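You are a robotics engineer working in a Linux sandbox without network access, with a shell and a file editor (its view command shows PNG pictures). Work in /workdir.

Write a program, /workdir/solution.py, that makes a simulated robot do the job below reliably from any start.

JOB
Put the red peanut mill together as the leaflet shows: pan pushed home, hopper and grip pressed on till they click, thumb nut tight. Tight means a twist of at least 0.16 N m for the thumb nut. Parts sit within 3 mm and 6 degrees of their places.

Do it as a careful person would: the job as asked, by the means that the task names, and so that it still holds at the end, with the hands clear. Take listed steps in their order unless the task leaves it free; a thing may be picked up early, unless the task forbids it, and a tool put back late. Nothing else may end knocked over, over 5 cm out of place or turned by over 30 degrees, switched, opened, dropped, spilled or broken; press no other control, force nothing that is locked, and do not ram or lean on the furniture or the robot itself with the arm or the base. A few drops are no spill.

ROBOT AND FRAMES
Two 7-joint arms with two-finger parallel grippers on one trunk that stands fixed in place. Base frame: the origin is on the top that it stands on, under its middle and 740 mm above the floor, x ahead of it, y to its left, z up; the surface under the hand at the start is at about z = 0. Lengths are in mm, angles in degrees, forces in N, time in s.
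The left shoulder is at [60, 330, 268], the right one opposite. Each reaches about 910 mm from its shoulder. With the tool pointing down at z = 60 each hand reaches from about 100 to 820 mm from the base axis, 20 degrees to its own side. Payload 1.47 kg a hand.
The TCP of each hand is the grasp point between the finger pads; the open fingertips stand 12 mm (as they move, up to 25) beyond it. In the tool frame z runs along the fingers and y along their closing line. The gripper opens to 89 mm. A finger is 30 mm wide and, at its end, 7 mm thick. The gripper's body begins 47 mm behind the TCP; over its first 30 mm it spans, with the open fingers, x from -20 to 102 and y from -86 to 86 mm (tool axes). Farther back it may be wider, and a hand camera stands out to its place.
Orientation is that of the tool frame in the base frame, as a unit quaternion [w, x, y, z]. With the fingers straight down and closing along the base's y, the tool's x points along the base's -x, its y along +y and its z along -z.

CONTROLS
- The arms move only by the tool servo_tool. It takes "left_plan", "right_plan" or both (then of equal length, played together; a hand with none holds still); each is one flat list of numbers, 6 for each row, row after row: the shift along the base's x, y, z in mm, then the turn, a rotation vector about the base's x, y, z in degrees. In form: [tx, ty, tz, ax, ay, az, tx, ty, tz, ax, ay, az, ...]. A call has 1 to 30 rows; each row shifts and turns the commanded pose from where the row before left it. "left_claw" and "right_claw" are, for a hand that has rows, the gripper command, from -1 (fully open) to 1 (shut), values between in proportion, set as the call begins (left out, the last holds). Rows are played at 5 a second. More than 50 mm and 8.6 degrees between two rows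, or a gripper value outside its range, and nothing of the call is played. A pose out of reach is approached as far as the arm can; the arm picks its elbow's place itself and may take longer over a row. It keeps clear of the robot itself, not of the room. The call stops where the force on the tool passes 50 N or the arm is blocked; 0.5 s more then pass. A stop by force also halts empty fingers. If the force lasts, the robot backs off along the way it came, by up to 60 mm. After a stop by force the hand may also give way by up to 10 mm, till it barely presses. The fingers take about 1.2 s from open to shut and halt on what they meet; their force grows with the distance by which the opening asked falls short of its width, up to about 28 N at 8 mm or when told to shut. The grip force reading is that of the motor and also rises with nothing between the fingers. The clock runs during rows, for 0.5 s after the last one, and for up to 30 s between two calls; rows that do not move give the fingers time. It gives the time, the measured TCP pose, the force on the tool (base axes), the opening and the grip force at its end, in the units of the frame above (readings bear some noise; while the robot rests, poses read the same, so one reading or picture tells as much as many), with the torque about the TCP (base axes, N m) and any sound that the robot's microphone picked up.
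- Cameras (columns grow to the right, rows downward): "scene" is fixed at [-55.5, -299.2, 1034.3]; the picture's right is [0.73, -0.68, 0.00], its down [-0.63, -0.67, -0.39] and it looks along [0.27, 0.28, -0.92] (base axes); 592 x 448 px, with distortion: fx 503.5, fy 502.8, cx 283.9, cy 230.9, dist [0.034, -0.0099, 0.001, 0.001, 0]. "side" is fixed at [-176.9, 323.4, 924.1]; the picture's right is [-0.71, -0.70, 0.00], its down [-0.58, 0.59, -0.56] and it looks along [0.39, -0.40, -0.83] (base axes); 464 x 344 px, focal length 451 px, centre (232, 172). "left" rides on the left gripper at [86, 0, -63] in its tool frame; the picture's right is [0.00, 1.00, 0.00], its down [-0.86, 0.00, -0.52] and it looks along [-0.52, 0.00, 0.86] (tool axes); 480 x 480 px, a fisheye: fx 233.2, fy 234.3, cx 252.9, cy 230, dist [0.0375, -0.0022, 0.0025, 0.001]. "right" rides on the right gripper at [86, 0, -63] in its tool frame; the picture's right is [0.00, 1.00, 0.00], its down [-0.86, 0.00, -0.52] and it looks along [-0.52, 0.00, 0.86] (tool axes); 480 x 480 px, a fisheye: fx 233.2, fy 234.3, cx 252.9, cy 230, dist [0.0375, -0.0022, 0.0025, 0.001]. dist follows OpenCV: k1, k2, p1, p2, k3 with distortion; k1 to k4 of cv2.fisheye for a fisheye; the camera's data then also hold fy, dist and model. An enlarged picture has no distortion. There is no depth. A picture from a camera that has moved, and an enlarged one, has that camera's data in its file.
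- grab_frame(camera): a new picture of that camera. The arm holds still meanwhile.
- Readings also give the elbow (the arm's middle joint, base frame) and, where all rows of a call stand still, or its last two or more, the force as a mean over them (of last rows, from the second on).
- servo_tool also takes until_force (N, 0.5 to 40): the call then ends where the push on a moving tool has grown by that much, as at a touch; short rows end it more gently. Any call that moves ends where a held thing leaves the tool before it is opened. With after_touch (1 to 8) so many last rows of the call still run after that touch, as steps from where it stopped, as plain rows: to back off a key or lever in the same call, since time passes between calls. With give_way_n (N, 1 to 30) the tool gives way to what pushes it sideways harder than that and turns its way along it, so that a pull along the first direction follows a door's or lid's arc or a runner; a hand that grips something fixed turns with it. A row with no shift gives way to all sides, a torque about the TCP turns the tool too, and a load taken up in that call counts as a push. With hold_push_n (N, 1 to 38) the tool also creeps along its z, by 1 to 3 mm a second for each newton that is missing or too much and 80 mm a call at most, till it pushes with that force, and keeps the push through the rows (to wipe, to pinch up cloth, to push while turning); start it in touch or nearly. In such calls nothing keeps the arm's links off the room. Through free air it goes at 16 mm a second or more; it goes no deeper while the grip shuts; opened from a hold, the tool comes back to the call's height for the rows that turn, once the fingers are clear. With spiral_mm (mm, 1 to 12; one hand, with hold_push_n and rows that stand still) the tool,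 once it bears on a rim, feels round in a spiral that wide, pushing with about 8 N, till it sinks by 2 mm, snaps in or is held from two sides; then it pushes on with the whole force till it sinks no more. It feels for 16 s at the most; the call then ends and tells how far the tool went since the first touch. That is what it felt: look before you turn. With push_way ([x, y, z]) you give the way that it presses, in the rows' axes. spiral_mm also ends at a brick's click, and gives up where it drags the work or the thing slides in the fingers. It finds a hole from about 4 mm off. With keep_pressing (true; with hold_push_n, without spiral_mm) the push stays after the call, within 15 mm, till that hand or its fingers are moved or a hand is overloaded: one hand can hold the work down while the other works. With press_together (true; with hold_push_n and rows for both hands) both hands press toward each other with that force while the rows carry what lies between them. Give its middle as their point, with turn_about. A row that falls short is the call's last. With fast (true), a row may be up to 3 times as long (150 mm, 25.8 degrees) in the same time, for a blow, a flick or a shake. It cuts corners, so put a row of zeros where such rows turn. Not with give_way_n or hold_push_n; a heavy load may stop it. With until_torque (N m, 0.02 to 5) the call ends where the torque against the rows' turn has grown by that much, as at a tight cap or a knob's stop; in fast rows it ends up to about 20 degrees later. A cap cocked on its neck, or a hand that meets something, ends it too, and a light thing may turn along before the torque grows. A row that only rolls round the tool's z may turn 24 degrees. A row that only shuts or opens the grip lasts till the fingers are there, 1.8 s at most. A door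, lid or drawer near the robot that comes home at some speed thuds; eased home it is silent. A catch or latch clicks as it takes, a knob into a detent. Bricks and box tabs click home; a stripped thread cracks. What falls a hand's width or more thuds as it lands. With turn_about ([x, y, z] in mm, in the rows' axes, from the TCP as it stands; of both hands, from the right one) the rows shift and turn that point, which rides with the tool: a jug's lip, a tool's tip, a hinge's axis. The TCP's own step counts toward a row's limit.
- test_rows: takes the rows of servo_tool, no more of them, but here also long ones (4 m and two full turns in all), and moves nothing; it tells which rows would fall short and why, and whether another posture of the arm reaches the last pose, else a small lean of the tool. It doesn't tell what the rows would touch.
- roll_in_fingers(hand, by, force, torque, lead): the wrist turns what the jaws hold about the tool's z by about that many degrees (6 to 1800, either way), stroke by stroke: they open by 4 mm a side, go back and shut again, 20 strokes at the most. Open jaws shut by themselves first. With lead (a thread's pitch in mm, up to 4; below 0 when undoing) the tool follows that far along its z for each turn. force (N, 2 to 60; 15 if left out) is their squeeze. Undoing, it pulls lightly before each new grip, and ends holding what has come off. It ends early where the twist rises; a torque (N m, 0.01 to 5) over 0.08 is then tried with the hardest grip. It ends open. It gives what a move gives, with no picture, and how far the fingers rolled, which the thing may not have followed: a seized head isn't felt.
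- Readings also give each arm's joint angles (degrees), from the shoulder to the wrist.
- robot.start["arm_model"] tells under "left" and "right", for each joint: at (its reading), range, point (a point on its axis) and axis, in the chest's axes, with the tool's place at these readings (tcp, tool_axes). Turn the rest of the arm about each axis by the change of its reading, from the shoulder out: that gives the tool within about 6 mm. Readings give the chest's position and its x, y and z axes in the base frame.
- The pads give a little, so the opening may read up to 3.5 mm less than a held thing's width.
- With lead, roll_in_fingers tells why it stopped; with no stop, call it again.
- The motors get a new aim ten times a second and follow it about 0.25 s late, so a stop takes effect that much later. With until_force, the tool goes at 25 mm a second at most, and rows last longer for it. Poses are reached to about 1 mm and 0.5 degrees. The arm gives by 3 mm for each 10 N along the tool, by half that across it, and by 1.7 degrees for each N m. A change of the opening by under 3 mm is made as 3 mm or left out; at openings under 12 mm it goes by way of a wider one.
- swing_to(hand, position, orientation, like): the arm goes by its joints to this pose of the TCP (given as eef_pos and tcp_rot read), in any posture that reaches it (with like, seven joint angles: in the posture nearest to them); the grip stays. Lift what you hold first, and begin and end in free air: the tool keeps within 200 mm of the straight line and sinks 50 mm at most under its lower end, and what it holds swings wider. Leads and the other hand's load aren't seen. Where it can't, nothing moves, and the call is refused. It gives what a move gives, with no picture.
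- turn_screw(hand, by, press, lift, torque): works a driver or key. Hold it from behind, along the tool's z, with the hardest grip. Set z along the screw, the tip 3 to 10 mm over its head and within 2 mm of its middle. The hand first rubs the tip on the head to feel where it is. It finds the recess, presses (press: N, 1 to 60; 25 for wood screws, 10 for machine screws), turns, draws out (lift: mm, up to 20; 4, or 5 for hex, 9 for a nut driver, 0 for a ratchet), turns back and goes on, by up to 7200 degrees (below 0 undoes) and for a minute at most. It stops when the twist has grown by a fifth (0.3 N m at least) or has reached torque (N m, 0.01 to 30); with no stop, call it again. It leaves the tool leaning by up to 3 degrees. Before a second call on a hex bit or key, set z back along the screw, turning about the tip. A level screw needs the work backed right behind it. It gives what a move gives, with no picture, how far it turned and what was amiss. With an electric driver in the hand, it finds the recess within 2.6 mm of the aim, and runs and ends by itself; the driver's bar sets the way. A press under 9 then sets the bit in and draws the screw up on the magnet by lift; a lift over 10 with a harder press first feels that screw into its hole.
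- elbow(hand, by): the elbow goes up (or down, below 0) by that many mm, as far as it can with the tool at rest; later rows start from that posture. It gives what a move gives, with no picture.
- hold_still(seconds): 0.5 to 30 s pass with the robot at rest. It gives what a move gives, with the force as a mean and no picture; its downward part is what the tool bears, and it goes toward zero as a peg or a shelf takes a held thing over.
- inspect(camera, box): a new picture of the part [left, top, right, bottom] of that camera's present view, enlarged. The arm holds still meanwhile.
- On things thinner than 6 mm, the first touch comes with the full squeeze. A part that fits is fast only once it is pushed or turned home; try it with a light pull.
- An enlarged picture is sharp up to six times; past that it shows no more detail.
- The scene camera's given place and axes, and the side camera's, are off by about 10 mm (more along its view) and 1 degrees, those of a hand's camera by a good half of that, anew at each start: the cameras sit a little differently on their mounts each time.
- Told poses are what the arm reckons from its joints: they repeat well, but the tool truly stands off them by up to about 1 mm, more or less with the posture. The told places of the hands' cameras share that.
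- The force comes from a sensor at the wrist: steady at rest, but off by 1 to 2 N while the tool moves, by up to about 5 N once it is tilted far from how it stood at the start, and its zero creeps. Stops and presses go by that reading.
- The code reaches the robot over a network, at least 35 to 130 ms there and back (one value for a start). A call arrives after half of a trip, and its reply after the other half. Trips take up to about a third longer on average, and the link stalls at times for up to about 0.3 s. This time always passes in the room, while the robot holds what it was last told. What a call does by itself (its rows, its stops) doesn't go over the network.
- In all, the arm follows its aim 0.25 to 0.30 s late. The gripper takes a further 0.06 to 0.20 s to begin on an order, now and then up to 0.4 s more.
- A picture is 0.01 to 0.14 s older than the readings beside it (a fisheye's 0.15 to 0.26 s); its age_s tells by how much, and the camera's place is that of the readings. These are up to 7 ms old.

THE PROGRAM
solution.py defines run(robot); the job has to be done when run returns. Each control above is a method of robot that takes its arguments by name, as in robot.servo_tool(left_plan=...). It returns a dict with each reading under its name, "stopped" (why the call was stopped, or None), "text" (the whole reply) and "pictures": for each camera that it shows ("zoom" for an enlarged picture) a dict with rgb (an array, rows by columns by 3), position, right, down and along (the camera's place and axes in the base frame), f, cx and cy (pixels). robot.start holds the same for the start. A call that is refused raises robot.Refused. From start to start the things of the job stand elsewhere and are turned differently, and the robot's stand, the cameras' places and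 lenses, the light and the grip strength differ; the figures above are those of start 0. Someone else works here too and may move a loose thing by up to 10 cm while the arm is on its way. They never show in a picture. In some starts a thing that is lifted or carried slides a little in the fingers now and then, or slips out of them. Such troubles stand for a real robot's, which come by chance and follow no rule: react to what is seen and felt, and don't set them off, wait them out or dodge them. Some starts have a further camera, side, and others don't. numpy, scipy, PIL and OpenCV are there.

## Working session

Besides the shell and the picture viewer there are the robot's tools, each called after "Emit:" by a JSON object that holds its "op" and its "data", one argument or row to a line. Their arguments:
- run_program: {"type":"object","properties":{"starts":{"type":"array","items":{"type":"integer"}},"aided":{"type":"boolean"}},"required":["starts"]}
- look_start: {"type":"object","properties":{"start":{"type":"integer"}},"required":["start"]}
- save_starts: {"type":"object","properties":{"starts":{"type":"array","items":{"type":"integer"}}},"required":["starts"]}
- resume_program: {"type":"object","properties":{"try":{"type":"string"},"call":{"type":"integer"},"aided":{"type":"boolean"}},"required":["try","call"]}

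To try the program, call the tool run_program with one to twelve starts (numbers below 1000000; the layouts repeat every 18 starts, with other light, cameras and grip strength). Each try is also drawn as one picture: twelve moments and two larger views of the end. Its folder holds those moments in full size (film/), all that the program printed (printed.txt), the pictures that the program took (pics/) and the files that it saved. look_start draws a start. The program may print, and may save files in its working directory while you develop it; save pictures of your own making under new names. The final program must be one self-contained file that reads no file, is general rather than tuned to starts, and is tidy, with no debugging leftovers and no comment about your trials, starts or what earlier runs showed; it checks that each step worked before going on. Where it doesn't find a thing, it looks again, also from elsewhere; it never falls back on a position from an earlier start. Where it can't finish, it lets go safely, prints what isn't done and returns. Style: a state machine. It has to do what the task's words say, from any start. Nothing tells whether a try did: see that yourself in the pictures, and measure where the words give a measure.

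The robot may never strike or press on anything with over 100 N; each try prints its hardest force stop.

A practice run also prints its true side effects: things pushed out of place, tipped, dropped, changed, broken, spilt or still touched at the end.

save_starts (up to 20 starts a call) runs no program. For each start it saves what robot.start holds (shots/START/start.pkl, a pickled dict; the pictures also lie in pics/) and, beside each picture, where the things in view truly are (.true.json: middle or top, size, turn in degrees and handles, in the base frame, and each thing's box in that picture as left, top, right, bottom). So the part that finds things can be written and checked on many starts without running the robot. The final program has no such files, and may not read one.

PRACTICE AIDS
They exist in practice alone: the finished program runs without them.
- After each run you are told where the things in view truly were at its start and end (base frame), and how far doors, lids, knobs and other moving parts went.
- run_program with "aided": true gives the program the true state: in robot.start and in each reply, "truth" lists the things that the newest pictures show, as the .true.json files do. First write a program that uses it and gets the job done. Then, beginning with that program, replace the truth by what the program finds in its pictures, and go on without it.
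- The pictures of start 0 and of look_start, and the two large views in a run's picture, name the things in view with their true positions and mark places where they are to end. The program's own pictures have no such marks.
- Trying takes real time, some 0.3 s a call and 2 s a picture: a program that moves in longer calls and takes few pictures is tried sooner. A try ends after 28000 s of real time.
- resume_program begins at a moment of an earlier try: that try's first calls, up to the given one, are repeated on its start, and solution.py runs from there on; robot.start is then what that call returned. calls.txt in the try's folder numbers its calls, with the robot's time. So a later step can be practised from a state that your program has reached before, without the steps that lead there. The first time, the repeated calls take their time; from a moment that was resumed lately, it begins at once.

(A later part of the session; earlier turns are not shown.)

```bash
cd /workdir; cat src/a_head.py src/b1_shapes.py src/b2_models.py
```

```text
"""Assembles the peanut mill as its leaflet shows.

Lengths are in mm, angles in degrees, poses are 4 x 4 matrices in the robot's base frame.
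"""
import itertools

import cv2
import numpy as np
from scipy.ndimage import map_coordinates
from scipy.optimize import least_squares
from scipy.spatial.transform import Rotation

HANDS = ("left", "right")
EX, EY, EZ = np.eye(3)


# ---------------------------------------------------------------- poses

def unit(v):
    v = np.asarray(v, float)
    return v / (np.linalg.norm(v, axis=-1, keepdims=True) + 1e-12)


def pose(position=(0, 0, 0), rotation=None):
    T = np.eye(4)
    T[:3, 3] = position
    if rotation is not None:
        T[:3, :3] = rotation
    return T


def shift(x=0.0, y=0.0, z=0.0):
    return pose((x, y, z))


def turn(axis, degrees, about=(0, 0, 0)):
    R = Rotation.from_rotvec(unit(axis) * degrees, degrees=True).as_matrix()
    return pose(np.asarray(about, float) - R @ about, R)


def inv(T):
    return pose(-T[:3, :3].T @ T[:3, 3], T[:3, :3].T)


def apply(T, points):
    return np.asarray(points, float) @ T[:3, :3].T + T[:3, 3]


def rotvec(R):
    return Rotation.from_matrix(R[..., :3, :3]).as_rotvec(degrees=True)


def twist(x):
    """The pose of a shift and a rotation vector in radians."""
    return pose(x[:3], Rotation.from_rotvec(x[3:6]).as_matrix())


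def angle(a, b):
    return float(np.degrees(np.arccos(np.clip(unit(a) @ unit(b), -1, 1))))


def heading(v):
    return float(np.degrees(np.arctan2(v[1], v[0])))


def wrap(degrees, period=360):
    return (degrees + period / 2) % period - period / 2


def gap(A, B):
    """The distance and the angle between two poses."""
    return (float(np.linalg.norm(A[:3, 3] - B[:3, 3])),
            float(np.linalg.norm(rotvec(A[:3, :3] @ B[:3, :3].T))))


def aligning(a, b, about=(0, 0, 0)):
    """The shortest turn that takes direction a to direction b."""
    axis = np.cross(a, b)
    if np.linalg.norm(axis) < 1e-9:
        axis = np.cross(a, (0.6, 0.48, 0.64))
    return turn(axis, angle(a, b), about)


def blend(A, B, s):
    R = Rotation.from_rotvec(s * rotvec(B[:3, :3] @ A[:3, :3].T), degrees=True).as_matrix()
    return pose(A[:3, 3] + s * (B[:3, 3] - A[:3, 3]), R @ A[:3, :3])


def tool_down(position, yaw=0.0, lean=0.0):
    """Fingers down; the camera looks toward yaw, and the tips lean that way."""
    return pose(position) @ turn(EZ, yaw) @ turn(EY, 180 - lean)


# ---------------------------------------------------------------- solid shapes

SMOOTH = np.cos(np.radians(21))


def arc(radius, start=0.0, end=360.0, centre=(0, 0), count=None):
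    count = count or max(4, int(abs(end - start) / 10) + 1)
    a = np.radians(np.linspace(start, end, count, endpoint=abs(end - start) < 360))
    return np.c_[np.cos(a), np.sin(a)] * radius + centre


def rectangle(x0, x1, y0, y1):
    return np.array([(x0, y0), (x1, y0), (x1, y1), (x0, y1)], float)


def along_loop(loop, spacing):
    """Evenly spaced points of a closed polygon, and its direction there."""
    steps = np.roll(loop, -1, 0) - loop
    ends = np.cumsum(np.linalg.norm(steps, axis=1))
    count = max(4, int(ends[-1] / spacing))
    s = (np.arange(count) + 0.5) * ends[-1] / count
    i = np.searchsorted(ends, s)
    return loop[i] + steps[i] - unit(steps[i]) * (ends[i] - s)[:, None], unit(steps[i])


def corners(loop):
    steps = unit(np.roll(loop, -1, 0) - loop)
    return loop[np.sum(steps * np.roll(steps, 1, 0), 1) < SMOOTH]


class Outline:
    """The signed distance to a flat figure: one polygon less the others."""

    def __init__(self, loops):
        self.loops = [np.asarray(loop, float) for loop in loops]
        self.low, self.high = self.loops[0].min(0) - 12, self.loops[0].max(0) + 12
        self.cell = max(0.2, (self.high - self.low).max() / 700)
        mask = np.zeros(np.ceil((self.high - self.low) / self.cell).astype(int)[::-1] + 1, np.uint8)
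        for i, loop in enumerate(self.loops):
            cv2.fillPoly(mask, [np.round((loop - self.low) / self.cell * 16).astype(np.int32)], int(i == 0), shift=4)
        outside, inside = (cv2.distanceTransform(m, cv2.DIST_L2, 0) for m in (1 - mask, mask))
        self.field = (outside - inside + mask) * self.cell

    def distance(self, uv):
        near = np.clip(uv, self.low, self.high)
        value = map_coordinates(self.field, ((near - self.low) / self.cell).T[::-1], order=1, mode="nearest")
        beyond = np.maximum(np.abs(uv - (self.low + self.high) / 2) - (self.high - self.low) / 2 + 12, 0)
        return np.where(np.any(near != uv, 1), np.maximum(value, np.hypot(*beyond.T)), value)


class Prism:
    def __init__(self, loops, bottom, top, edges=True):
        self.outline, self.bottom, self.top, self.edges = Outline(loops), bottom, top, edges
        self.box = np.r_[self.outline.low + 12, bottom], np.r_[self.outline.high - 12, top]

    def distance(self, p):
        a, b = self.outline.distance(p[:, :2]), np.maximum(self.bottom - p[:, 2], p[:, 2] - self.top)
        return np.where((a > 0) & (b > 0), np.hypot(a, b), np.maximum(a, b))

    def creases(self, spacing):
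        """Rows of a point and the edge's direction."""
        heights = along_loop(np.array([(0, self.bottom), (0, self.top)], float), spacing)[0][:, 1]
        for loop in self.outline.loops:
            points, ways = along_loop(loop, spacing)
            yield from ([*p, z, *w, 0] for z in (self.bottom, self.top) for p, w in zip(points, ways))
            yield from ([*c, z, 0, 0, 1] for c in corners(loop) for z in heights[:len(heights) // 2])

    def contours(self, eye, spacing):
        return np.zeros((0, 6))


class Lathe:
    """A counter-clockwise profile of (radius, height), spun about an upright axis."""

    def __init__(self, profile, centre=(0, 0), edges=True):
        self.profile, self.centre, self.edges = np.array(profile, float), np.array(centre, float), edges
        self.outline = Outline([np.where(self.profile == (0, np.nan), -3, self.profile)])
        radius, top = self.profile.max(0)
        self.box = np.r_[self.centre - radius, self.profile[:, 1].min()], np.r_[self.centre + radius, top]

    def distance(self, p):
        return self.outline.distance(np.c_[np.hypot(*(p[:, :2] - self.centre).T), p[:, 2]])

    def creases(self, spacing):
        for radius, z in corners(self.profile):
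            if radius:
                ring = arc(1, count=max(12, int(2 * np.pi * radius / spacing)))
                yield from ([*(self.centre + radius * c), z, -c[1], c[0], 0] for c in ring)

    def contours(self, eye, spacing):
        """Where the surface turns away from the eye."""
        points, ways = along_loop(self.profile, spacing)
        keep = (points[:, 0] > 0) & (ways[:, 1] > 0.05)
        (r, z), (nz, nr) = points[keep].T, (ways[keep] * (-1, 1)).T
        side = eye[:2] - self.centre
        cos = (nr * r - nz * (eye[2] - z)) / (nr * np.hypot(*side) + 1e-9)
        r, z, nr, nz, cos = (np.tile(v[np.abs(cos) < 1], 2) for v in (r, z, nr, nz, cos))
        a = np.arctan2(side[1], side[0]) + np.arccos(cos) * np.repeat((1, -1), len(cos) // 2)
        out = np.c_[np.cos(a), np.sin(a)]
        p = np.c_[self.centre + out * r[:, None], z]
        rows = [np.c_[p, unit(np.cross(np.c_[out * nr[:, None], nz], p - eye))]]
        steps = unit(np.roll(self.profile, -1, 0) - self.profile)
        for (r, z), below, above in zip(self.profile, np.roll(steps, 1, 0), steps):
            if r and SMOOTH <= below @ above:
                out = arc(1, count=int(2 * np.pi * r / spacing))
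                p = np.c_[self.centre + out * r, np.full(len(out), z)]
                facing = [np.sum(np.c_[out * w[1], np.full(len(out), -w[0])] * (eye - p), 1) for w in (below, above)]
                rows.append(np.c_[p, -out[:, 1], out[:, 0], 0 * p[:, 2]][facing[0] * facing[1] < 0])
        return np.vstack(rows)


def block(x0, x1, y0, y1, z0, z1, edges=True):
    return Prism([rectangle(x0, x1, y0, y1)], z0, z1, edges)


class Body:
    """A union of shapes, with the edges that it shows to a camera."""

    def __init__(self, shapes, spacing=1.5):
        self.shapes, self.spacing = shapes, spacing
        self.low = np.min([s.box[0] for s in shapes], 0)
        self.high = np.max([s.box[1] for s in shapes], 0)
        self.centre, self.radius = (self.low + self.high) / 2, np.linalg.norm(self.high - self.low) / 2
        rows = np.array([row for s in shapes if s.edges for row in s.creases(spacing)], float).reshape(-1, 6)
        a = unit(np.cross(rows[:, 3:], (0.36, 0.48, 0.8)))
        ring = arc(max(0.9, spacing / 4), 3, 363, count=32)
        around = rows[:, None, :3] + ring[:, :1] * a[:, None] + ring[:, 1:] * np.cross(rows[:, 3:], a)[:, None]
        filled = (self.distance(around.reshape(-1, 3), 2) < 0.08).reshape(-1, 32).sum(1)
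        self.creases = rows[(np.abs(filled - 17) > 2) & (filled < 29)]

    def distance(self, p, limit=60.0):
        """The signed distance of points, cut off at the limit."""
        d = np.full(len(p), float(limit))
        close = np.flatnonzero(np.all((p > self.low - limit) & (p < self.high + limit), 1))
        for shape in self.shapes if len(close) else ():
            near = close[np.all((p[close] > shape.box[0] - limit) & (p[close] < shape.box[1] + limit), 1)]
            if len(near):
                d[near] = np.minimum(d[near], shape.distance(p[near]))
        return d

    def hides(self, points, eye, depth=0.35):
        """Whether the body lies between each point and the eye."""
        ways = unit(eye - points)
        middle = np.sum((self.centre - points) * ways, 1)
        half = np.sqrt(np.maximum(0, self.radius ** 2 + middle ** 2 - np.sum((self.centre - points) ** 2, 1)))
        first = np.maximum(middle - half, 0.6)
        last = np.minimum(middle + half, np.linalg.norm(eye - points, axis=1) - 12)
        hit = np.flatnonzero((half > 0) & (last > first))
        s = first[hit, None] + (last - first)[hit, None] * np.linspace(0, 1, 48) ** 1.5
        samples = points[hit, None] + s[..., None] * ways[hit, None]
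        hidden = np.zeros(len(points), bool)
        hidden[hit] = (self.distance(samples.reshape(-1, 3), 1) < -depth).reshape(-1, 48).any(1)
        return hidden

    def edges(self, eye, most=None):
        rows = np.vstack([self.creases] + [s.contours(eye, self.spacing) for s in self.shapes if s.edges])
        if most and len(rows) > most:
            rows = rows[np.linspace(0, len(rows) - 1, most).astype(int)]
        return rows[~self.hides(rows[:, :3], eye)]


# ---------------------------------------------------------------- the mill, its parts and its surroundings
# A part's origin is on its underside, on its axis. The mill's front is its -y.

BOARD_TOP = 8.0
ROD_TOP = 164.5
CRANK_THROW = 75.0


def mill_body():
    plate = np.vstack([arc(14, a, a + 90, c) for a, c in
                       ((0, (48, 41)), (90, (-48, 41)), (180, (-48, -81)), (270, (48, -81)))])
    wall = np.array([(27.3, 36), (27.3, -33), (30.3, -40), (39, -40), (39, 43)])
    outlets = [arc(4.5, centre=c, count=20) for c in arc(14.5, count=4)]
    socket = np.vstack([arc(33, 10.1, 169.9, count=20), arc(26.1, 167.2, 12.8, count=20)])
    return Body([Prism([plate], 0, 10), Prism([np.vstack([wall, wall[::-1] * (-1, 1)])], 10, 54),
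                 Prism([rectangle(-39, 39, -40, 43)] + outlets, 54, 62),
                 Prism([socket], 62, 74), Prism([-socket], 62, 74),
                 Lathe([(0, 62), (3, 62), (3, ROD_TOP - 1), (2, ROD_TOP), (0, ROD_TOP)])], 2.5)


def pan_body():
    outer = [(-26, 0), (26, 0), (26, 72), (23, 75), (-23, 75), (-26, 72)]
    return Body([Prism([outer, rectangle(-23.1, 23.1, 3, 71)], 4, 36), Prism([outer], 0, 4),
                 block(-7, 7, -30, 0, 9, 35)], 2.0)


def auger_body():
    bore = arc(3.3, count=20)
    return Body([Lathe([(3.3, 0), (16.2, 0), (17.2, 1), (17.2, 4), (9.4, 24), (9.4, 82), (3.3, 82)]),
                 Prism([rectangle(-6.5, 6.5, -6.5, 6.5), bore], 82, 90.3),
                 Prism([rectangle(-5.3, 5.3, -5.3, 5.3), bore], 89, 91.5),
                 Lathe([(4, 28), (15.3, 28), (15.3, 55), (4, 55)], edges=False)])


def crank_body():
    outline = np.vstack([arc(14.5, 28.9, 331.1, count=30), arc(11, -140.5, 140.5, (CRANK_THROW, 0), count=28)])
    return Body([Prism([outline, rectangle(-6.8, 6.8, -6.8, 6.8)], 0, 10),
                 Lathe([(0, 10), (4, 10), (4, 24.8), (2.8, 26), (0, 26)], (CRANK_THROW, 0))])


BODIES = {
    "mill": mill_body(),
    "pan": pan_body(),
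    "burr": Body([Lathe([(18, 0), (24.5, 0), (25.5, 1), (25.5, 22.8), (24.3, 24), (21.4, 24)]),
                  block(24, 33.6, -5, 5, 0, 11.2), block(-33.6, -24, -5, 5, 0, 11.2)]),
    "auger": auger_body(),
    "hopper": Body([Lathe([(25.9, 0), (29.5, 0), (29.5, 56), (25.9, 56)])], 2.0),
    "cover": Body([Lathe([(10, 0), (24.4, 0), (25.4, 1), (25.4, 7), (29.5, 7), (29.5, 16.5), (28, 18), (10, 18)])]),
    "crank": crank_body(),
    "nut": Body([Lathe([(3.3, 0), (9, 0), (9, 4), (13.4, 4), (13.4, 15), (3.3, 15)])], 1.0),
    "grip": Body([Lathe([(0, 17), (4.3, 17), (4.3, 0), (12, 0), (12, 18), (14.5, 24), (14.5, 30.5), (13.6, 33.2),
                         (12, 35.2), (9.6, 36.6), (6, 38), (0, 38)])], 1.0),
    "board": Body([block(-310, 310, -140, 140, 0, BOARD_TOP)], 12.0),
    "fittings": Body([block(125, 135, 30, 80, BOARD_TOP, 16), block(175, 185, 30, 80, BOARD_TOP, 16),
                      Lathe([(0, BOARD_TOP), (2.8, BOARD_TOP), (2.8, 24), (0, 24)], (215, -70))]),
}

# Where each part belongs, in the mill's frame.
SEATS = {"mill": shift(), "pan": shift(0, -39, 10), "burr": shift(z=62), "auger": shift(z=62), "hopper": shift(z=74),
         "cover": shift(z=123), "crank": shift(z=144), "nut": shift(z=154), "grip": shift(CRANK_THROW, 0, 154)}


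# ---------------------------------------------------------------- the gripper, in the tool's frame

FULL_OPENING = 88.8
FINGER = Body([block(-15.5, 15.5, 0.3, 7.5, -38, 0.3, False), block(-12, 12, 6, 13, -50, -7, False),
               block(-15, 15, 3, 45, -85, -38, False)])
PALM = Body([block(-26, 33, -56, 56, -150, -44, False)])


def fingertip(opening):
    """How far the fingertips stand beyond the TCP."""
    return float(np.sqrt(54.7 ** 2 - (opening / 2 - 9.4) ** 2) - 30)


def gripper_screens(tool, opening):
    finger = shift(0, opening / 2, fingertip(opening))
    return [(FINGER, tool @ finger), (FINGER, tool @ turn(EZ, 180) @ finger), (PALM, tool)]
```

```bash
cd /workdir; cat src/b3_vision.py src/c_arm.py
```

```text
# ---------------------------------------------------------------- pictures and pose fitting

class View:
    """A picture with its camera's pose, and what of the robot stands in front of the lens."""

    def __init__(self, picture, camera, screens=()):
        self.rgb, self.camera, self.screens = picture["rgb"], camera, list(screens)
        self.focal = np.array([picture["f"], picture.get("fy", picture["f"])])
        self.middle = np.array([picture["cx"], picture["cy"]])
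        self.fisheye = picture["dist"] if picture.get("model") == "fisheye" else None
        self.cache = {}

    @property
    def eye(self):
        return self.camera[:3, 3]

    def project(self, points):
        p = (np.atleast_2d(points) - self.eye) @ self.camera[:3, :3]
        if self.fisheye is None:
            return p[:, :2] / np.maximum(p[:, 2:], 1) * self.focal + self.middle
        r = np.hypot(p[:, 0], p[:, 1]) + 1e-9
        t = np.arctan2(r, p[:, 2])
        bent = t * np.polyval([*self.fisheye[::-1], 1], t * t)
        return p[:, :2] * (bent / r)[:, None] * self.focal + self.middle

    def covers(self, uv, border=3):
        inside = np.all((uv > border) & (uv < np.array(self.rgb.shape[1::-1]) - 1 - border), 1)
        if self.fisheye is not None:
            inside &= np.linalg.norm((uv - self.middle) / self.focal, axis=1) < 1.08
        return inside

    def scale(self, point):
        """Pixels for each mm at a point."""
        return self.focal[0] / np.linalg.norm(point - self.eye)

    def tones(self):
        return np.log(self.rgb.astype(np.float32) + 30)

    def slopes(self, blur):
        """The picture's gradients and their noise."""
        if blur not in self.cache:
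            smooth = cv2.GaussianBlur(self.tones(), (0, 0), blur)
            gx, gy = (cv2.Sobel(smooth, cv2.CV_32F, *d, scale=blur / 8) for d in ((1, 0), (0, 1)))
            noise = np.median(np.sqrt(np.sum(gx[::3, ::3] ** 2 + gy[::3, ::3] ** 2, 2)))
            self.cache[blur] = gx, gy, float(np.clip(noise, 0.003, 0.012))
        return self.cache[blur]

    def profiles(self, uv, normals, offsets, blur):
        """How clear an edge crosses each normal at each offset, from 0 to 1."""
        gx, gy, noise = self.slopes(blur)
        at = (uv[:, None] + offsets[:, None] * normals[:, None]).astype(np.float32)
        gx, gy = (cv2.remap(g, at, None, cv2.INTER_LINEAR) for g in (gx, gy))
        nx, ny = normals.T[:, :, None, None]
        across, along = np.sum((gx * nx + gy * ny) ** 2, 2), np.sum((gx * ny - gy * nx) ** 2, 2)
        strength = np.sqrt(np.maximum(0, across - 4 * along - noise ** 2))
        return np.sqrt(across), strength / (strength + 4 * noise)


def visible_edges(pieces, T, view, others=(), most=900):
    """Edge points and directions, in the base frame, of pieces (body, pose) that move with T."""
    placed = [(body, T @ at) for body, at in pieces]
    found = []
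    for i, (body, at) in enumerate(placed):
        rows = body.edges(apply(inv(at), view.eye), most)
        points, ways = apply(at, rows[:, :3]), rows[:, 3:] @ at[:3, :3].T
        keep = view.covers(view.project(points)) & (np.abs(np.sum(unit(points - view.eye) * ways, 1)) < 0.97)
        for cover, where in placed[:i] + placed[i + 1:] + list(others) + view.screens:
            back = inv(where)
            keep[keep] = ~cover.hides(apply(back, points[keep]), apply(back, view.eye))
        found.append(np.c_[points, ways][keep])
    return np.vstack(found)


class Trace:
    """The edges that one view shows near a model's edges, and how the model's edges move with its pose."""

    def __init__(self, view, rows, pivot, reach):
        points = rows[:, :3]
        self.scale = view.scale(points.mean(0))
        self.uv = view.project(points)
        flow = np.stack([view.project(points + 0.1 * e) - self.uv for e in np.eye(3)], 2) * 10
        normals = unit(np.einsum("nij,nj->ni", flow, rows[:, 3:]))[:, ::-1] * (1, -1)
        push = np.einsum("ni,nij->nj", normals, flow)
        self.jacobian = np.c_[push, np.cross(points - pivot, push)]
        span = max(4.0, reach * self.scale)
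        self.step = 2.0 if span > 45 else 1.0
        self.offsets = np.arange(-np.ceil(span / self.step), np.ceil(span / self.step) + 1) * self.step
        height, clear = view.profiles(self.uv, normals, self.offsets, 1.8 if span > 45 else 1.1)
        before, here, after = height[:, :-2], height[:, 1:-1], height[:, 2:]
        peak = (here > before) & (here >= after)
        self.peaks = np.pad(clear[:, 1:-1] * peak, ((0, 0), (1, 1)))
        exact = self.offsets[1:-1] + self.step * (after - before) / (2 * np.maximum(2 * here - before - after, 1e-9))
        best = np.argsort(-self.peaks[:, 1:-1], 1)[:, :7]
        self.places = np.take_along_axis(exact * peak, best, 1)
        self.weights = np.take_along_axis(self.peaks[:, 1:-1], best, 1)

    def merits(self, moves, width):
        """For many small moves of the model, how near its edges come to those of the picture."""
        near = np.exp(-0.5 * ((self.offsets[:, None, None] - self.places) / max(width * self.scale, 1)) ** 2)
        table = (near * self.weights).max(2)
        table[[0, -1]] = 0
        index = np.clip(np.rint((moves @ self.jacobian.T - self.offsets[0]) / self.step), 0, len(table) - 1)
        return table[index.astype(int), np.arange(table.shape[1])].mean(1)

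    def pull(self, move, width):
        """The weight and the miss in pixels of each edge point."""
        miss = self.places - (self.jacobian @ move)[:, None]
        width = max(width * self.scale, 0.7)
        near = self.weights * np.exp(-0.5 * (miss / width) ** 2)
        total = near.sum(1) + 1e-9
        return total / (total + 0.15) / (width ** 2 + 1), np.sum(near * miss, 1) / total

    def support(self, move):
        miss = self.places - (self.jacobian @ move)[:, None]
        return (self.weights * np.exp(-0.5 * (miss / max(0.4 * self.scale, 0.9)) ** 2)).max(1).mean()


class Fit:
    """The pose at which a model's edges match those of some views."""

    def __init__(self, pieces, guess, views, spread, others=(), pivot=None, search=True, play=0.5):
        """spread: how far the guess may be off, in mm along and degrees about the base axes."""
        self.pose, self.score, self.scores, self.information = guess, 0.0, [0.0], np.zeros((6, 6))
        centre = pieces[0][0].centre if pivot is None else pivot
        sigma = np.r_[spread[:3], np.radians(spread[3:])] + 1e-4
        wide = min(30.0, 2 * (sigma[:3].max() + 0.6 * pieces[0][0].radius * sigma[3:].max()))
        stages = [(max(wide, 4.0), 250), (max(wide / 3, 3.0), 400)] if search else []
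        for stage, (reach, most) in enumerate(stages + [(2.5, 700), (1.5, 900)]):
            self.pivot = apply(self.pose, centre)
            seen = [(view, visible_edges(pieces, self.pose, view, others, most)) for view in views]
            traces = [Trace(view, rows, self.pivot, reach) for view, rows in seen if len(rows) > 12]
            if not traces:
                return
            off = np.r_[self.pivot - apply(guess, centre), np.radians(rotvec(self.pose @ inv(guess)))]
            if stage < len(stages):
                move = self.explore(traces, off, sigma, sigma / (1 + 1.5 * stage), reach)
                moves = self.settle(traces, move, off, sigma, play, (reach / 12, reach / 20))
            else:
                moves = self.settle(traces, np.zeros(6), off, sigma, play, (reach / 3.5, reach / 5, reach / 8))
            self.pose = pose(self.pivot) @ twist(moves[0]) @ pose(-self.pivot) @ self.pose
        self.scores = [trace.support(move) for trace, move in zip(traces, moves[1:])]
        self.score = float(np.mean(self.scores))

    @staticmethod
    def explore(traces, off, sigma, scatter, reach):
        """A random search that narrows down on the best moves."""
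        random = np.random.default_rng(0)
        best = np.zeros((1, 6))
        for count, narrow, width in ((1500, 1.0, 1 / 7), (700, 0.35, 1 / 11), (500, 0.15, 1 / 18)):
            moves = np.vstack([best, best[np.arange(count) % len(best)] +
                               random.normal(size=(count, 6)) * scatter * narrow])
            merit = np.mean([trace.merits(moves, reach * width) for trace in traces], 0)
            best = moves[np.argsort(0.002 * np.sum(((moves + off) / sigma) ** 2, 1) - merit)[:20]]
        return best[0]

    def settle(self, traces, move, off, sigma, play, widths):
        """Weighted least squares; each camera may stand off its told place by about the play."""
        size = 6 + 3 * len(traces)
        x = np.r_[move, np.zeros(size - 6)]
        prior = np.r_[sigma, np.full(size - 6, play if len(traces) > 1 else 1e-3)] ** -2.0
        maps = [np.c_[np.eye(6), np.eye(6, 3) @ np.eye(3, size - 6, 3 * i)] for i in range(len(traces))]
        for width in np.repeat(widths, 4):
            H, g = np.zeros((size, size)), np.zeros(size)
            for trace, M in zip(traces, maps):
                weight, miss = trace.pull(M @ x, width)
                J = trace.jacobian @ M
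                H, g = H + 0.4 * J.T @ (J * weight[:, None]), g + 0.4 * J.T @ (weight * miss)
            x = x + np.linalg.solve(H + np.diag(prior), g - prior * (x + np.r_[off, np.zeros(size - 6)]))
        self.information = H[:6, :6]
        return [x[:6]] + [M @ x for M in maps]


def solve_mount(sightings, mount, mill):
    """A camera's true pose on its hand and the mill's pose, from the mill's fits in views from several sides.

    A sighting is the tool's pose and the fit that was made with the camera on the given mount.
    """
    def unpack(x):
        return mount @ twist(x[:6]), pose(x[6:9]) @ mill @ turn(EZ, np.degrees(x[9]))

    def misses(x):
        truly, place = unpack(x)
        found = [x[:3] / 6, x[3:6] / 0.012, [(place[2, 3] - BOARD_TOP) / 0.4]]
        for tool, fit in sightings:
            drift = tool @ mount @ inv(truly) @ inv(tool) @ place @ inv(fit.pose)
            miss = np.r_[apply(drift, fit.pivot) - fit.pivot, np.radians(rotvec(drift))]
            doubt = np.linalg.inv(fit.information + 1e-6 * np.eye(6)) * 9 + np.diag([0.5] * 3 + [0.002] * 3) ** 2
            found.append(np.linalg.solve(np.linalg.cholesky(doubt), miss))
        return np.concatenate(found)

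    result = least_squares(misses, np.zeros(10), loss="soft_l1", x_scale=[1, 1, 1, .005, .005, .005, 1, 1, 1, .005])
    return *unpack(result.x), float(np.sqrt(np.mean(result.fun ** 2)))


# ---------------------------------------------------------------- arm kinematics

class Arm:
    """Forward and inverse kinematics of one arm, for many postures at once."""

    EASY = np.array([45.0, -15.0, -10.0, 120.0, 0.0, 80.0, 0.0])
    STIFFNESS = np.array([0.15, 0.6, 1.0, 0.3, 0.7, 0.3, 0.05])

    def __init__(self, model, chest):
        self.at = np.array(model["at"])
        self.low, self.high = np.array(model["range"]).T
        self.points = apply(chest, model["point"])
        self.axes = unit(model["axis"]) @ chest[:3, :3].T
        u, _, v = np.linalg.svd(np.array(model["tool_axes"]).T)
        self.tool = chest @ pose(model["tcp"], u @ v)
        self.cross = np.array([np.cross(a, np.eye(3)).T for a in self.axes])

    def chain(self, q):
        """The tool's poses, and the points and axes of the joints."""
        q = np.radians(np.atleast_2d(q) - self.at)
        R, t = np.tile(np.eye(3), (len(q), 1, 1)), np.zeros((len(q), 3))
        points, axes = [], []
        for i, K in enumerate(self.cross):
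            points.append(R @ self.points[i] + t)
            axes.append(R @ self.axes[i])
            s, c = np.sin(q[:, i])[:, None, None], np.cos(q[:, i])[:, None, None]
            R = R @ (np.eye(3) + s * K + (1 - c) * (K @ K))
            t = points[-1] - R @ self.points[i]
        T = np.tile(np.eye(4), (len(q), 1, 1))
        T[:, :3, :3], T[:, :3, 3] = R, t
        return T @ self.tool, np.stack(points, 1), np.stack(axes, 1)

    def margin(self, q):
        return np.minimum(q - self.low, self.high - q).min(-1)

    def solve(self, goals, q, steps=25, relax=0.0):
        """Postures for the goals, starting from q; relax draws them toward an easy one."""
        q = np.array(np.broadcast_to(q, (max(len(goals), len(np.atleast_2d(q))), 7)), float)
        for step in range(steps + 1):
            T, points, axes = self.chain(q)
            swing = rotvec(goals[:, :3, :3] @ T[:, :3, :3].transpose(0, 2, 1))
            error = np.c_[(goals[:, :3, 3] - T[:, :3, 3]) / 4, swing]
            size = np.linalg.norm(error, axis=1)
            if step == steps or (not relax and size.max() < 0.05):
                return q, size < 0.3
            arms = np.cross(axes, T[:, None, :3, 3] - points) * np.radians(1) / 4
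            J = np.concatenate([arms, axes], 2).transpose(0, 2, 1)
            pull = np.zeros_like(q)
            if relax and step < steps - 4:
                pull = self.STIFFNESS * (self.EASY - q) * 0.25
                pull += np.maximum(0, self.low + 22 - q) - np.maximum(0, q - self.high + 22)
                pull = np.clip(pull * relax, -12, 12)
            error = error * np.minimum(1, 35 / (size + 1e-9))[:, None] - np.einsum("nij,nj->ni", J, pull)
            x = np.linalg.solve(J @ J.transpose(0, 2, 1) + 0.003 * np.eye(6), error[..., None])[..., 0]
            q = np.clip(q + pull + np.einsum("nij,ni->nj", J, x), self.low + 1, self.high - 1)

    def postures(self, goals):
        """Several postures for each goal: the goals' indices and the joint angles."""
        seeds = np.array([[45, -20, 0, 125, 0, 80, 0], [110, -50, -30, 125, -30, 80, 0],
                          [-20, -20, 30, 125, 20, 80, 0], [60, -10, -10, 160, 90, 20, 0],
                          [60, -10, -10, 160, -90, 20, 0], [60, -10, 0, 160, 150, -30, 0],
                          [60, -10, 0, 160, -150, -30, 0]], float)
        index = np.repeat(np.arange(len(goals)), len(seeds))
        q = np.tile(seeds, (len(goals), 1))
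        T, _, axes = self.chain(q)
        across, wanted = T[:, :3, 0], goals[index, :3, 0]
        roll = np.arctan2(np.sum(np.cross(across, wanted) * axes[:, 6], 1), np.sum(across * wanted, 1))
        q[:, 6] = np.clip(np.degrees(roll), -150, 150)
        q, reached = self.solve(goals[index], q, 32, 1.0)
        return index[reached], q[reached]

    def strain(self, q):
        """How far a posture is from an easy one and how near to the joints' ends."""
        near = np.maximum(0, 25 - np.minimum(q - self.low, self.high - q))
        return (self.STIFFNESS * (q - self.EASY) ** 2).sum(-1) / 4000 + (near ** 2).sum(-1) / 150
```

```bash
cd /workdir; cat tools/dev.py tools/exp.py tools/mont.py; tail -n 130 solution.py
```

```text
import glob,pickle,time,sys,json,inspect,os
SRC=sorted(glob.glob('/workdir/src/*.py'))
for _f in SRC: exec(compile(open(_f).read(),_f,'exec'))
np.set_printoptions(precision=2,suppress=True,linewidth=170)
def told(p):
    u,_,v=np.linalg.svd(np.c_[p['right'],p['down'],p['along']]); return pose(p['position'],u@v)
def old_view(f,he=None):
    p=pickle.load(open(f,'rb')); C=told(p)
    x=np.load(f"/workdir/runs/004_start0/he_{p['cam'][0]}.npy") if he is None else he
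    v=View(p,C@twist(np.r_[x[:3],x[3:]/300])); v.p=p; return v
def draw(view,pieces,T,others=(),size=480,off=None,im=None,col=(0,255,0),gain=1.3):
    s=size/view.rgb.shape[1]
    if im is None: im=cv2.resize((255*(view.rgb[:,:,::-1]/255.)**(1/gain)).astype(np.uint8),None,fx=s,fy=s,interpolation=cv2.INTER_CUBIC)
    rows=visible_edges(pieces,T,view,others)
    if len(rows):
      for u,v in (view.project(rows[:,:3])+.5)*s-.5: cv2.circle(im,(int(u*16),int(v*16)),12,col,-1,cv2.LINE_AA,4)
    return im
def tile(ims,cols,out='/workdir/view/a.png'):
    H=max(i.shape[0] for i in ims);W=max(i.shape[1] for i in ims)
    ims=[np.pad(i,((0,H-i.shape[0]),(0,W-i.shape[1]),(0,0))) for i in ims]
    while len(ims)%cols: ims.append(np.zeros_like(ims[0]))
    cv2.imwrite(out,np.vstack([np.hstack(ims[i:i+cols]) for i in range(0,len(ims),cols)]))
def label(im,t,y=14): cv2.putText(im,t,(3,y),0,0.45,(0,0,0),3);cv2.putText(im,t,(3,y),0,0.45,(0,255,255),1); return im
import pickle
def quat(T):
    q=Rotation.from_matrix(T[:3,:3]).as_quat(); return [float(v) for v in (q[3],q[0],q[1],q[2])]
def tipz(w): return np.sqrt(54.7**2-(w/2-9.4)**2)-30
class X:
    def __init__(s,robot):
        s.r=robot; s.now=robot.start
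        st=robot.start if 'arm_model' in robot.start else pickle.load(open('/workdir/shots/0/start.pkl','rb'))
        ch=pose(st['chest position'],np.array(st['chest axes']).T)
        s.A={h:Arm(st['arm_model'][h],ch) for h in HANDS}
    def call(s,name,**k):
        r=getattr(s.r,name)(**k)
        if 'left_eef_pos' in r: s.now=r
        extra=[l for l in r['text'].split('\n') if not l.startswith(('left','right','chest','time','truth'))]
        if extra and name not in('grab_frame','inspect'): print('   >',name,[e[:300] for e in extra])
        return r
    def tcp(s,h):
        r=s.now;q=r[h+'_tcp_rot']; return pose(r[h+'_eef_pos'],Rotation.from_quat([q[1],q[2],q[3],q[0]]).as_matrix())
    def swing(s,h,T,like=None):
        if like is None:
            i,q=s.A[h].postures(T[None]); like=q[(s.A[h].strain(q)+abs(q-s.now[h+'_joint angles']).sum(1)/2000).argmin()]
        return s.call('swing_to',hand=h,position=[float(v) for v in T[:3,3]],orientation=quat(T),like=[float(v) for v in like])
    def line(s,h,T,step=25,astep=6,**k):
        T0=s.tcp(h); d=T[:3,3]-T0[:3,3]; w=rotvec(T[:3,:3]@T0[:3,:3].T)
        n=int(min(30,max(1,np.ceil(np.linalg.norm(d)/step),np.ceil(np.linalg.norm(w)/astep))))
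        return s.call('servo_tool',**{h+'_plan':[float(v) for v in np.r_[d,w]/n]*n},**k)
    def jaws(s,h,w):
        return s.call('servo_tool',**{h+'_plan':[0.]*6,h+'_claw':float(np.clip(1-2*w/88.8,-1,1))})
    def say(s,h,t=''):
        r=s.now; print(t,r['time'],r[h+'_eef_pos'],'F',r[h+'_force'],'M',r[h+'_wrist_torque'],'w',r[h+'_width'],r[h+'_grasp_force'])
    def snap(s,cam,name,box=None):
        if box is None: p=s.r.grab_frame(camera=cam)['pictures'][cam]
        else: p=s.r.inspect(camera=cam,box=[int(b) for b in box])['pictures']['zoom']
        p=dict(p);p['r']={k:v for k,v in s.now.items() if k not in('pictures','arm_model')};p['cam']=cam
        pickle.dump(p,open(name+'.pkl','wb'));cv2.imwrite(name+'.png',p['rgb'][:,:,::-1])
    def zoom(s,h,P,half,name):
        C=s.tcp(h)@pose((86,0,-63),np.array([[0,1,0],[-.8556,0,-.5177],[-.5177,0,.8556]]).T)
        x,y,z=apply(inv(C),P); r=np.hypot(x,y); t=np.arctan2(r,z); td=t*(1+.0375*t*t)
        u,v=252.9+233*td*x/r,230+234*td*y/r; k=max(40,233*half/np.hypot(r,z))
        s.snap(h,name,[max(0,u-k),max(0,v-k),min(480,u+k),min(480,v+k)])
I4=np.eye(4)
def told(p):
    u,_,v=np.linalg.svd(np.c_[p['right'],p['down'],p['along']]); return pose(p['position'],u@v)
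def look(x,h,P,half,name):
    x.zoom(h,P,half,name); p=pickle.load(open(name+'.pkl','rb')); e=np.load(f'/workdir/runs/004_start0/he_{h[0]}.npy')
    return View(p,told(p)@twist(np.r_[e[:3],e[3:]/300]),gripper_screens(x.tcp(h),x.now[h+'_width']))
def save(view,L,name):
    im=cv2.resize(view.rgb[:,:,::-1],None,fx=1.5,fy=1.5,interpolation=cv2.INTER_CUBIC)
    for pieces,T,others in L:
        rows=visible_edges(pieces,T,view,others)
        for u,v in (view.project(rows[:,:3])+.5)*1.5-.5: cv2.circle(im,(int(u*16),int(v*16)),12,(0,255,0),-1,cv2.LINE_AA,4)
    cv2.imwrite(name+'.png',im)
def side(x,name,P,half=100):
    c=x.r.start['pictures'].get('side') or pickle.load(open('/workdir/shots/0/start.pkl','rb'))['pictures']['side']
    v=View(c,told(c)); u,w=v.project(np.array(P))[0];k=half*v.scale(np.array(P)); x.snap('side',name,[u-k*1.35,w-k,u+k*1.35,w+k])
def grasp(at,w,az,lean=0,back=0):
    "tool pose in the part frame: pad tip centre at `at`"
    return tool_down(at,az,lean)@shift(back,0,-fingertip(w))
import sys,cv2,numpy as np
# mont.py out cols size files... (suffix :r rotates 180)
out,cols,size=sys.argv[1],int(sys.argv[2]),int(sys.argv[3])
ims=[]
for f in sys.argv[4:]:
    rot=f.endswith(':r'); f=f[:-2] if rot else f
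    a=cv2.imread(f)
    if a is None: a=np.zeros((size,size,3),np.uint8)
    if rot:a=a[::-1,::-1]
    s=size/max(a.shape[:2]); a=cv2.resize(a,None,fx=s,fy=s,interpolation=cv2.INTER_CUBIC if s>1 else cv2.INTER_AREA)
    b=np.zeros((size,size,3),np.uint8); b[:a.shape[0],:a.shape[1]]=a[:size,:size]
    cv2.putText(b,f.split('/')[-1][:-4],(3,14),0,0.45,(0,255,255),1); ims.append(b)
while len(ims)%cols: ims.append(np.zeros_like(ims[0]))
cv2.imwrite(out,np.vstack([np.hstack(ims[i:i+cols]) for i in range(0,len(ims),cols)]))
            x = np.linalg.solve(J @ J.transpose(0, 2, 1) + 0.003 * np.eye(6), error[..., None])[..., 0]
            q = np.clip(q + pull + np.einsum("nij,ni->nj", J, x), self.low + 1, self.high - 1)

    def postures(self, goals):
        """Several postures for each goal: the goals' indices and the joint angles."""
        seeds = np.array([[45, -20, 0, 125, 0, 80, 0], [110, -50, -30, 125, -30, 80, 0],
                          [-20, -20, 30, 125, 20, 80, 0], [60, -10, -10, 160, 90, 20, 0],
                          [60, -10, -10, 160, -90, 20, 0], [60, -10, 0, 160, 150, -30, 0],
                          [60, -10, 0, 160, -150, -30, 0]], float)
        index = np.repeat(np.arange(len(goals)), len(seeds))
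        q = np.tile(seeds, (len(goals), 1))
        T, _, axes = self.chain(q)
        across, wanted = T[:, :3, 0], goals[index, :3, 0]
        roll = np.arctan2(np.sum(np.cross(across, wanted) * axes[:, 6], 1), np.sum(across * wanted, 1))
        q[:, 6] = np.clip(np.degrees(roll), -150, 150)
        q, reached = self.solve(goals[index], q, 32, 1.0)
        return index[reached], q[reached]

    def strain(self, q):
        """How far a posture is from an easy one and how near to the joints' ends."""
        near = np.maximum(0, 25 - np.minimum(q - self.low, self.high - q))
        return (self.STIFFNESS * (q - self.EASY) ** 2).sum(-1) / 4000 + (near ** 2).sum(-1) / 150

import pickle
def quat(T):
    q=Rotation.from_matrix(T[:3,:3]).as_quat(); return [float(v) for v in (q[3],q[0],q[1],q[2])]
def tipz(w): return np.sqrt(54.7**2-(w/2-9.4)**2)-30
class X:
    def __init__(s,robot):
        s.r=robot; s.now=robot.start
        st=robot.start if 'arm_model' in robot.start else pickle.load(open('/workdir/shots/0/start.pkl','rb'))
        ch=pose(st['chest position'],np.array(st['chest axes']).T)
        s.A={h:Arm(st['arm_model'][h],ch) for h in HANDS}
    def call(s,name,**k):
        r=getattr(s.r,name)(**k)
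        if 'left_eef_pos' in r: s.now=r
        extra=[l for l in r['text'].split('\n') if not l.startswith(('left','right','chest','time','truth'))]
        if extra and name not in('grab_frame','inspect'): print('   >',name,[e[:300] for e in extra])
        return r
    def tcp(s,h):
        r=s.now;q=r[h+'_tcp_rot']; return pose(r[h+'_eef_pos'],Rotation.from_quat([q[1],q[2],q[3],q[0]]).as_matrix())
    def swing(s,h,T,like=None):
        if like is None:
            i,q=s.A[h].postures(T[None]); like=q[(s.A[h].strain(q)+abs(q-s.now[h+'_joint angles']).sum(1)/2000).argmin()]
        return s.call('swing_to',hand=h,position=[float(v) for v in T[:3,3]],orientation=quat(T),like=[float(v) for v in like])
    def line(s,h,T,step=25,astep=6,**k):
        T0=s.tcp(h); d=T[:3,3]-T0[:3,3]; w=rotvec(T[:3,:3]@T0[:3,:3].T)
        n=int(min(30,max(1,np.ceil(np.linalg.norm(d)/step),np.ceil(np.linalg.norm(w)/astep))))
        return s.call('servo_tool',**{h+'_plan':[float(v) for v in np.r_[d,w]/n]*n},**k)
    def jaws(s,h,w):
        return s.call('servo_tool',**{h+'_plan':[0.]*6,h+'_claw':float(np.clip(1-2*w/88.8,-1,1))})
    def say(s,h,t=''):
        r=s.now; print(t,r['time'],r[h+'_eef_pos'],'F',r[h+'_force'],'M',r[h+'_wrist_torque'],'w',r[h+'_width'],r[h+'_grasp_force'])
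    def snap(s,cam,name,box=None):
        if box is None: p=s.r.grab_frame(camera=cam)['pictures'][cam]
        else: p=s.r.inspect(camera=cam,box=[int(b) for b in box])['pictures']['zoom']
        p=dict(p);p['r']={k:v for k,v in s.now.items() if k not in('pictures','arm_model')};p['cam']=cam
        pickle.dump(p,open(name+'.pkl','wb'));cv2.imwrite(name+'.png',p['rgb'][:,:,::-1])
    def zoom(s,h,P,half,name):
        C=s.tcp(h)@pose((86,0,-63),np.array([[0,1,0],[-.8556,0,-.5177],[-.5177,0,.8556]]).T)
        x,y,z=apply(inv(C),P); r=np.hypot(x,y); t=np.arctan2(r,z); td=t*(1+.0375*t*t)
        u,v=252.9+233*td*x/r,230+234*td*y/r; k=max(40,233*half/np.hypot(r,z))
        s.snap(h,name,[max(0,u-k),max(0,v-k),min(480,u+k),min(480,v+k)])
I4=np.eye(4)
def told(p):
    u,_,v=np.linalg.svd(np.c_[p['right'],p['down'],p['along']]); return pose(p['position'],u@v)
def look(x,h,P,half,name):
    x.zoom(h,P,half,name); p=pickle.load(open(name+'.pkl','rb')); e=np.load(f'/workdir/runs/004_start0/he_{h[0]}.npy')
    return View(p,told(p)@twist(np.r_[e[:3],e[3:]/300]),gripper_screens(x.tcp(h),x.now[h+'_width']))
def save(view,L,name):
    im=cv2.resize(view.rgb[:,:,::-1],None,fx=1.5,fy=1.5,interpolation=cv2.INTER_CUBIC)
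    for pieces,T,others in L:
        rows=visible_edges(pieces,T,view,others)
        for u,v in (view.project(rows[:,:3])+.5)*1.5-.5: cv2.circle(im,(int(u*16),int(v*16)),12,(0,255,0),-1,cv2.LINE_AA,4)
    cv2.imwrite(name+'.png',im)
def side(x,name,P,half=100):
    c=x.r.start['pictures'].get('side') or pickle.load(open('/workdir/shots/0/start.pkl','rb'))['pictures']['side']
    v=View(c,told(c)); u,w=v.project(np.array(P))[0];k=half*v.scale(np.array(P)); x.snap('side',name,[u-k*1.35,w-k,u+k*1.35,w+k])
def grasp(at,w,az,lean=0,back=0):
    "tool pose in the part frame: pad tip centre at `at`"
    return tool_down(at,az,lean)@shift(back,0,-fingertip(w))
def run(robot):
    np.set_printoptions(precision=2,suppress=True)
    x=X(robot)
    park={'left':tool_down((280,400,280),90),'right':tool_down((280,-400,280),-90)}
    for h in HANDS: x.swing(h,park[h])
    M=pose((264.35,-20.6,8))@turn(EZ,-91.3); done=['mill']
    jobs=[('pan','left',pose((124.2,154.5,0.3))@twist(np.r_[0,0,0,np.radians([4.76,-9.36,-58.99])]),12+2,grasp((0,-18,14),14,90),0),
      ('burr','right',pose((91.4,-144.6,0))@turn(EZ,-47.4),51,grasp((0,0,17),51,180,35,4),0),
      ('auger','right',pose((250.3,-306.6,8))@turn(EZ,121.8),19,grasp((0,0,60),19,90),0),
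      ('hopper','left',pose((228.9,262.7,8)),59,grasp((0,0,34),59,90),0),
      ('cover','left',pose((377.8,222.7,8)),59,grasp((0,0,8),59,90),0),
      ('crank','right',pose((373.2,-136.1,16))@turn(EZ,-106.5),29,grasp((0,0,1.5),29,0),0),
      ('nut','left',pose((380,115,8)),27,grasp((0,0,4),27,90),0)]
    for n,h,T,w,G,spin in jobs:
        b=BODIES[n]; A=T@G; up=shift(z=190-A[2,3])@A
        x.swing(h,up); x.jaws(h,min(88,w+20)); x.line(h,A@shift(z=-35)); x.line(h,A,until_force=8); x.say(h,n+' at')
        x.jaws(h,0); x.say(h,'shut'); x.line(h,up); x.say(h,'lifted')
        S=M@SEATS[n]; way=M[:3,1] if n=='pan' else -EZ
        back={'pan':84,'burr':112,'auger':112,'hopper':100,'cover':52,'crank':30,'nut':20}[n]
        pre=pose(-way*back+(0,0,6 if n=='pan' else 0))@S
        x.line(h,shift(z=110)@up); x.swing(h,shift(z=300-(pre@G)[2,3])@pre@G); x.line(h,pre@G); x.call('hold_still',seconds=0.5)
        def measure(G,tag):
            held=x.tcp(h)@inv(G); v=look(x,h,apply(held,b.centre),b.radius*1.1+8,n+'_hand'+tag)
            F=Fit([(b,I4)],held,[v],(2,2,2,3,3,3)); G2=inv(F.pose)@x.tcp(h); d=G@inv(G2)
            print(' in hand',round(F.score,2),d[:3,3],rotvec(d)); save(v,[([(b,I4)],F.pose,())],n+'_hand'+tag)
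            v=look(x,h,apply(M,(0,0,90)),110,n+'_mill'+tag); pieces=[(BODIES[k],SEATS[k]) for k in done]
            Fm=Fit(pieces,M,[v],(1.5,1.5,1,.2,.2,1),[(b,F.pose)]); d=inv(M)@Fm.pose; print(' mill',round(Fm.score,2),d[:3,3],rotvec(d))
            save(v,[(pieces,Fm.pose,[(b,F.pose)])],n+'_mill'+tag)
            return G2,Fm.pose
        G,M2=measure(G,''); S=M2@SEATS[n]
        if n=='pan':
            x.line(h,pose(-way*84+(0,0,2))@S@G); x.line(h,pose(-way*30+(0,0,2))@S@G,until_force=6); x.say(h,'half')
            for d in (10,3,0,-2): x.line(h,pose(-way*d+(0,0,1.5))@S@G,until_force=6); x.say(h,f'{d} {(inv(S)@x.tcp(h)@inv(G))[:3,3]}')
        else:
            x.line(h,pose(-way*(back-3))@S@G)
            for d in {'burr':(16,6,0,-2),'auger':(95,30,6,0,-2),'hopper':(16,8,4,0,-2),'cover':(10,4,0,-2),'crank':(12,5,0,-2),'nut':(12,9)}[n]:
                r=x.line(h,pose(-way*d)@S@G,until_force=6); x.say(h,f'{d} {(inv(S)@x.tcp(h)@inv(G))[:3,3]}')
                if r['stopped']: break
            r=x.call('servo_tool',**{h+'_plan':[0.]*30},hold_push_n=25 if n=='hopper' else 10,spiral_mm=3,push_way=[0,0,-1]) if n!='nut' else 0
            x.say(h,f'spiral {(inv(S)@x.tcp(h)@inv(G))[:3,3]}')
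        if n=='nut':
            for k in range(3):
                r=x.call('roll_in_fingers',hand=h,by=1800,lead=1.0,torque=0.25,force=20); x.say(h,f'roll {(inv(S)@x.tcp(h)@inv(G))[:3,3]}')
        x.jaws(h,min(88,w+16)); x.line(h,shift(z=300-x.tcp(h)[2,3])@x.tcp(h)); x.swing(h,tool_down(apply(M,(0,-90,230)),0)); x.call('hold_still',seconds=0.5)
        v=look(x,h,apply(M,(0,0,100)),110,n+'_after'); pieces=[(BODIES[k],SEATS[k]) for k in done]
        Fm=Fit(pieces,M,[v],(1.5,1.5,1,.2,.2,1),[(b,S)]); F=Fit([(b,I4)],Fm.pose@SEATS[n],[v],(1,1,2,1,1,2),[(k,Fm.pose@a) for k,a in pieces]); d=inv(Fm.pose@SEATS[n])@F.pose
        print(' after',round(Fm.score,2),(inv(M)@Fm.pose)[:3,3],round(F.score,2),d[:3,3],rotvec(d)); done.append(n)
        save(v,[([(BODIES[k],SEATS[k]) for k in done],Fm.pose,())],n+'_after')
        x.swing(h,park[h])
```

```bash
cd /workdir; python tools/mont.py view/a.png 3 520 runs/007_start0/pan_hand.png runs/007_start0/pan_mill.png runs/007_start0/pan_after.png; cat runs/007_start0/printed.txt; cat runs/007_start0/calls.txt | cut -c1-150
```

```text
pan at 12.2 [103.3, 145.9, 36.6] F [0.0, 0.1, 0.4] M [-0.01, 0.01, 0.0] w 34.4 0.0
shut 13.6 [103.3, 145.9, 36.5] F [-0.2, 0.1, 0.3] M [-0.03, -0.01, -0.01] w 14.0 28.0
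lifted 15.6 [101.2, 146.7, 189.4] F [-0.4, 0.2, -0.4] M [-0.04, -0.02, 0.0] w 14.0 28.3
 in hand 0.17 [0.16 0.17 2.21] [-1.75  0.64  0.2 ]
 mill 0.0 [0. 0. 0.] [0. 0. 0.]
half 26.8 [176.0, -18.2, 54.9] F [-0.5, 0.4, -0.6] M [-0.06, -0.05, 0.01] w 14.0 28.2
10 [  0.05 -10.15   2.27] 28.2 [195.9, -18.6, 56.1] F [-0.5, 0.3, -0.4] M [-0.05, -0.05, 0.0] w 14.0 28.1
3 [ 0.12 -2.95  1.88] 29.1 [203.1, -18.4, 55.7] F [-0.5, 0.1, -0.6] M [-0.02, -0.06, 0.0] w 14.0 27.9
0 [-0.08 -0.02  1.03] 29.8 [206.1, -18.7, 54.9] F [-0.7, -0.1, -0.4] M [0.01, -0.09, 0.0] w 14.0 28.1
-2 [-0.06  0.54  1.45] 30.6 [206.8, -18.7, 55.4] F [-3.2, -0.2, -0.6] M [-0.03, 0.03, 0.03] w 14.0 28.1
 after 0.55 [ 0.16  0.15 -0.4 ] 0.66 [ 0.32 -0.61  1.98] [-1.89 -0.22 -0.05]
Traceback (most recent call last):
  File "solution.py", line 678, in run
    x.swing(h,up); x.jaws(h,min(88,w+20)); x.line(h,A@shift(z=-35)); x.line(h,A,until_force=8); x.say(h,n+' at')
    ~~~~~~~^^^^^^
  File "solution.py", line 626, in swing
    return s.call('swing_to',hand=h,position=[float(v) for v in T[:3,3]],orientation=quat(T),like=[float(v) for v in like])
           ~~~~~~^^^^^^^^^^^^^^^^^^^^^^^^^^^^^^^^^^^^^^^^^^^^^^^^^^^^^^^^^^^^^^^^^^^^^^^^^^^^^^^^^^^^^^^^^^^^^^^^^^^^^^^^^^
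  File "solution.py", line 616, in call
    r=getattr(s.r,name)(**k)
Refused: it found no way there; nothing moved
1 1.9 s swing_to
2 4.2 s swing_to
3 6.7 s swing_to
4 8.2 s servo_tool
5 9.9 s servo_tool
6 12.2 s servo_tool
7 13.6 s servo_tool
8 15.6 s servo_tool
9 17.1 s servo_tool
10 19.4 s swing_to
11 22.0 s servo_tool
12 23.0 s hold_still
13 23.1 s inspect
14 23.2 s inspect
15 24.1 s servo_tool
16 26.8 s servo_tool
17 28.2 s servo_tool
18 29.1 s servo_tool
19 29.8 s servo_tool
20 30.6 s servo_tool
21 31.8 s servo_tool
22 34.5 s servo_tool
23 35.6 s swing_to
24 36.6 s hold_still
25 36.7 s inspect
26 39.1 s swing_to
```

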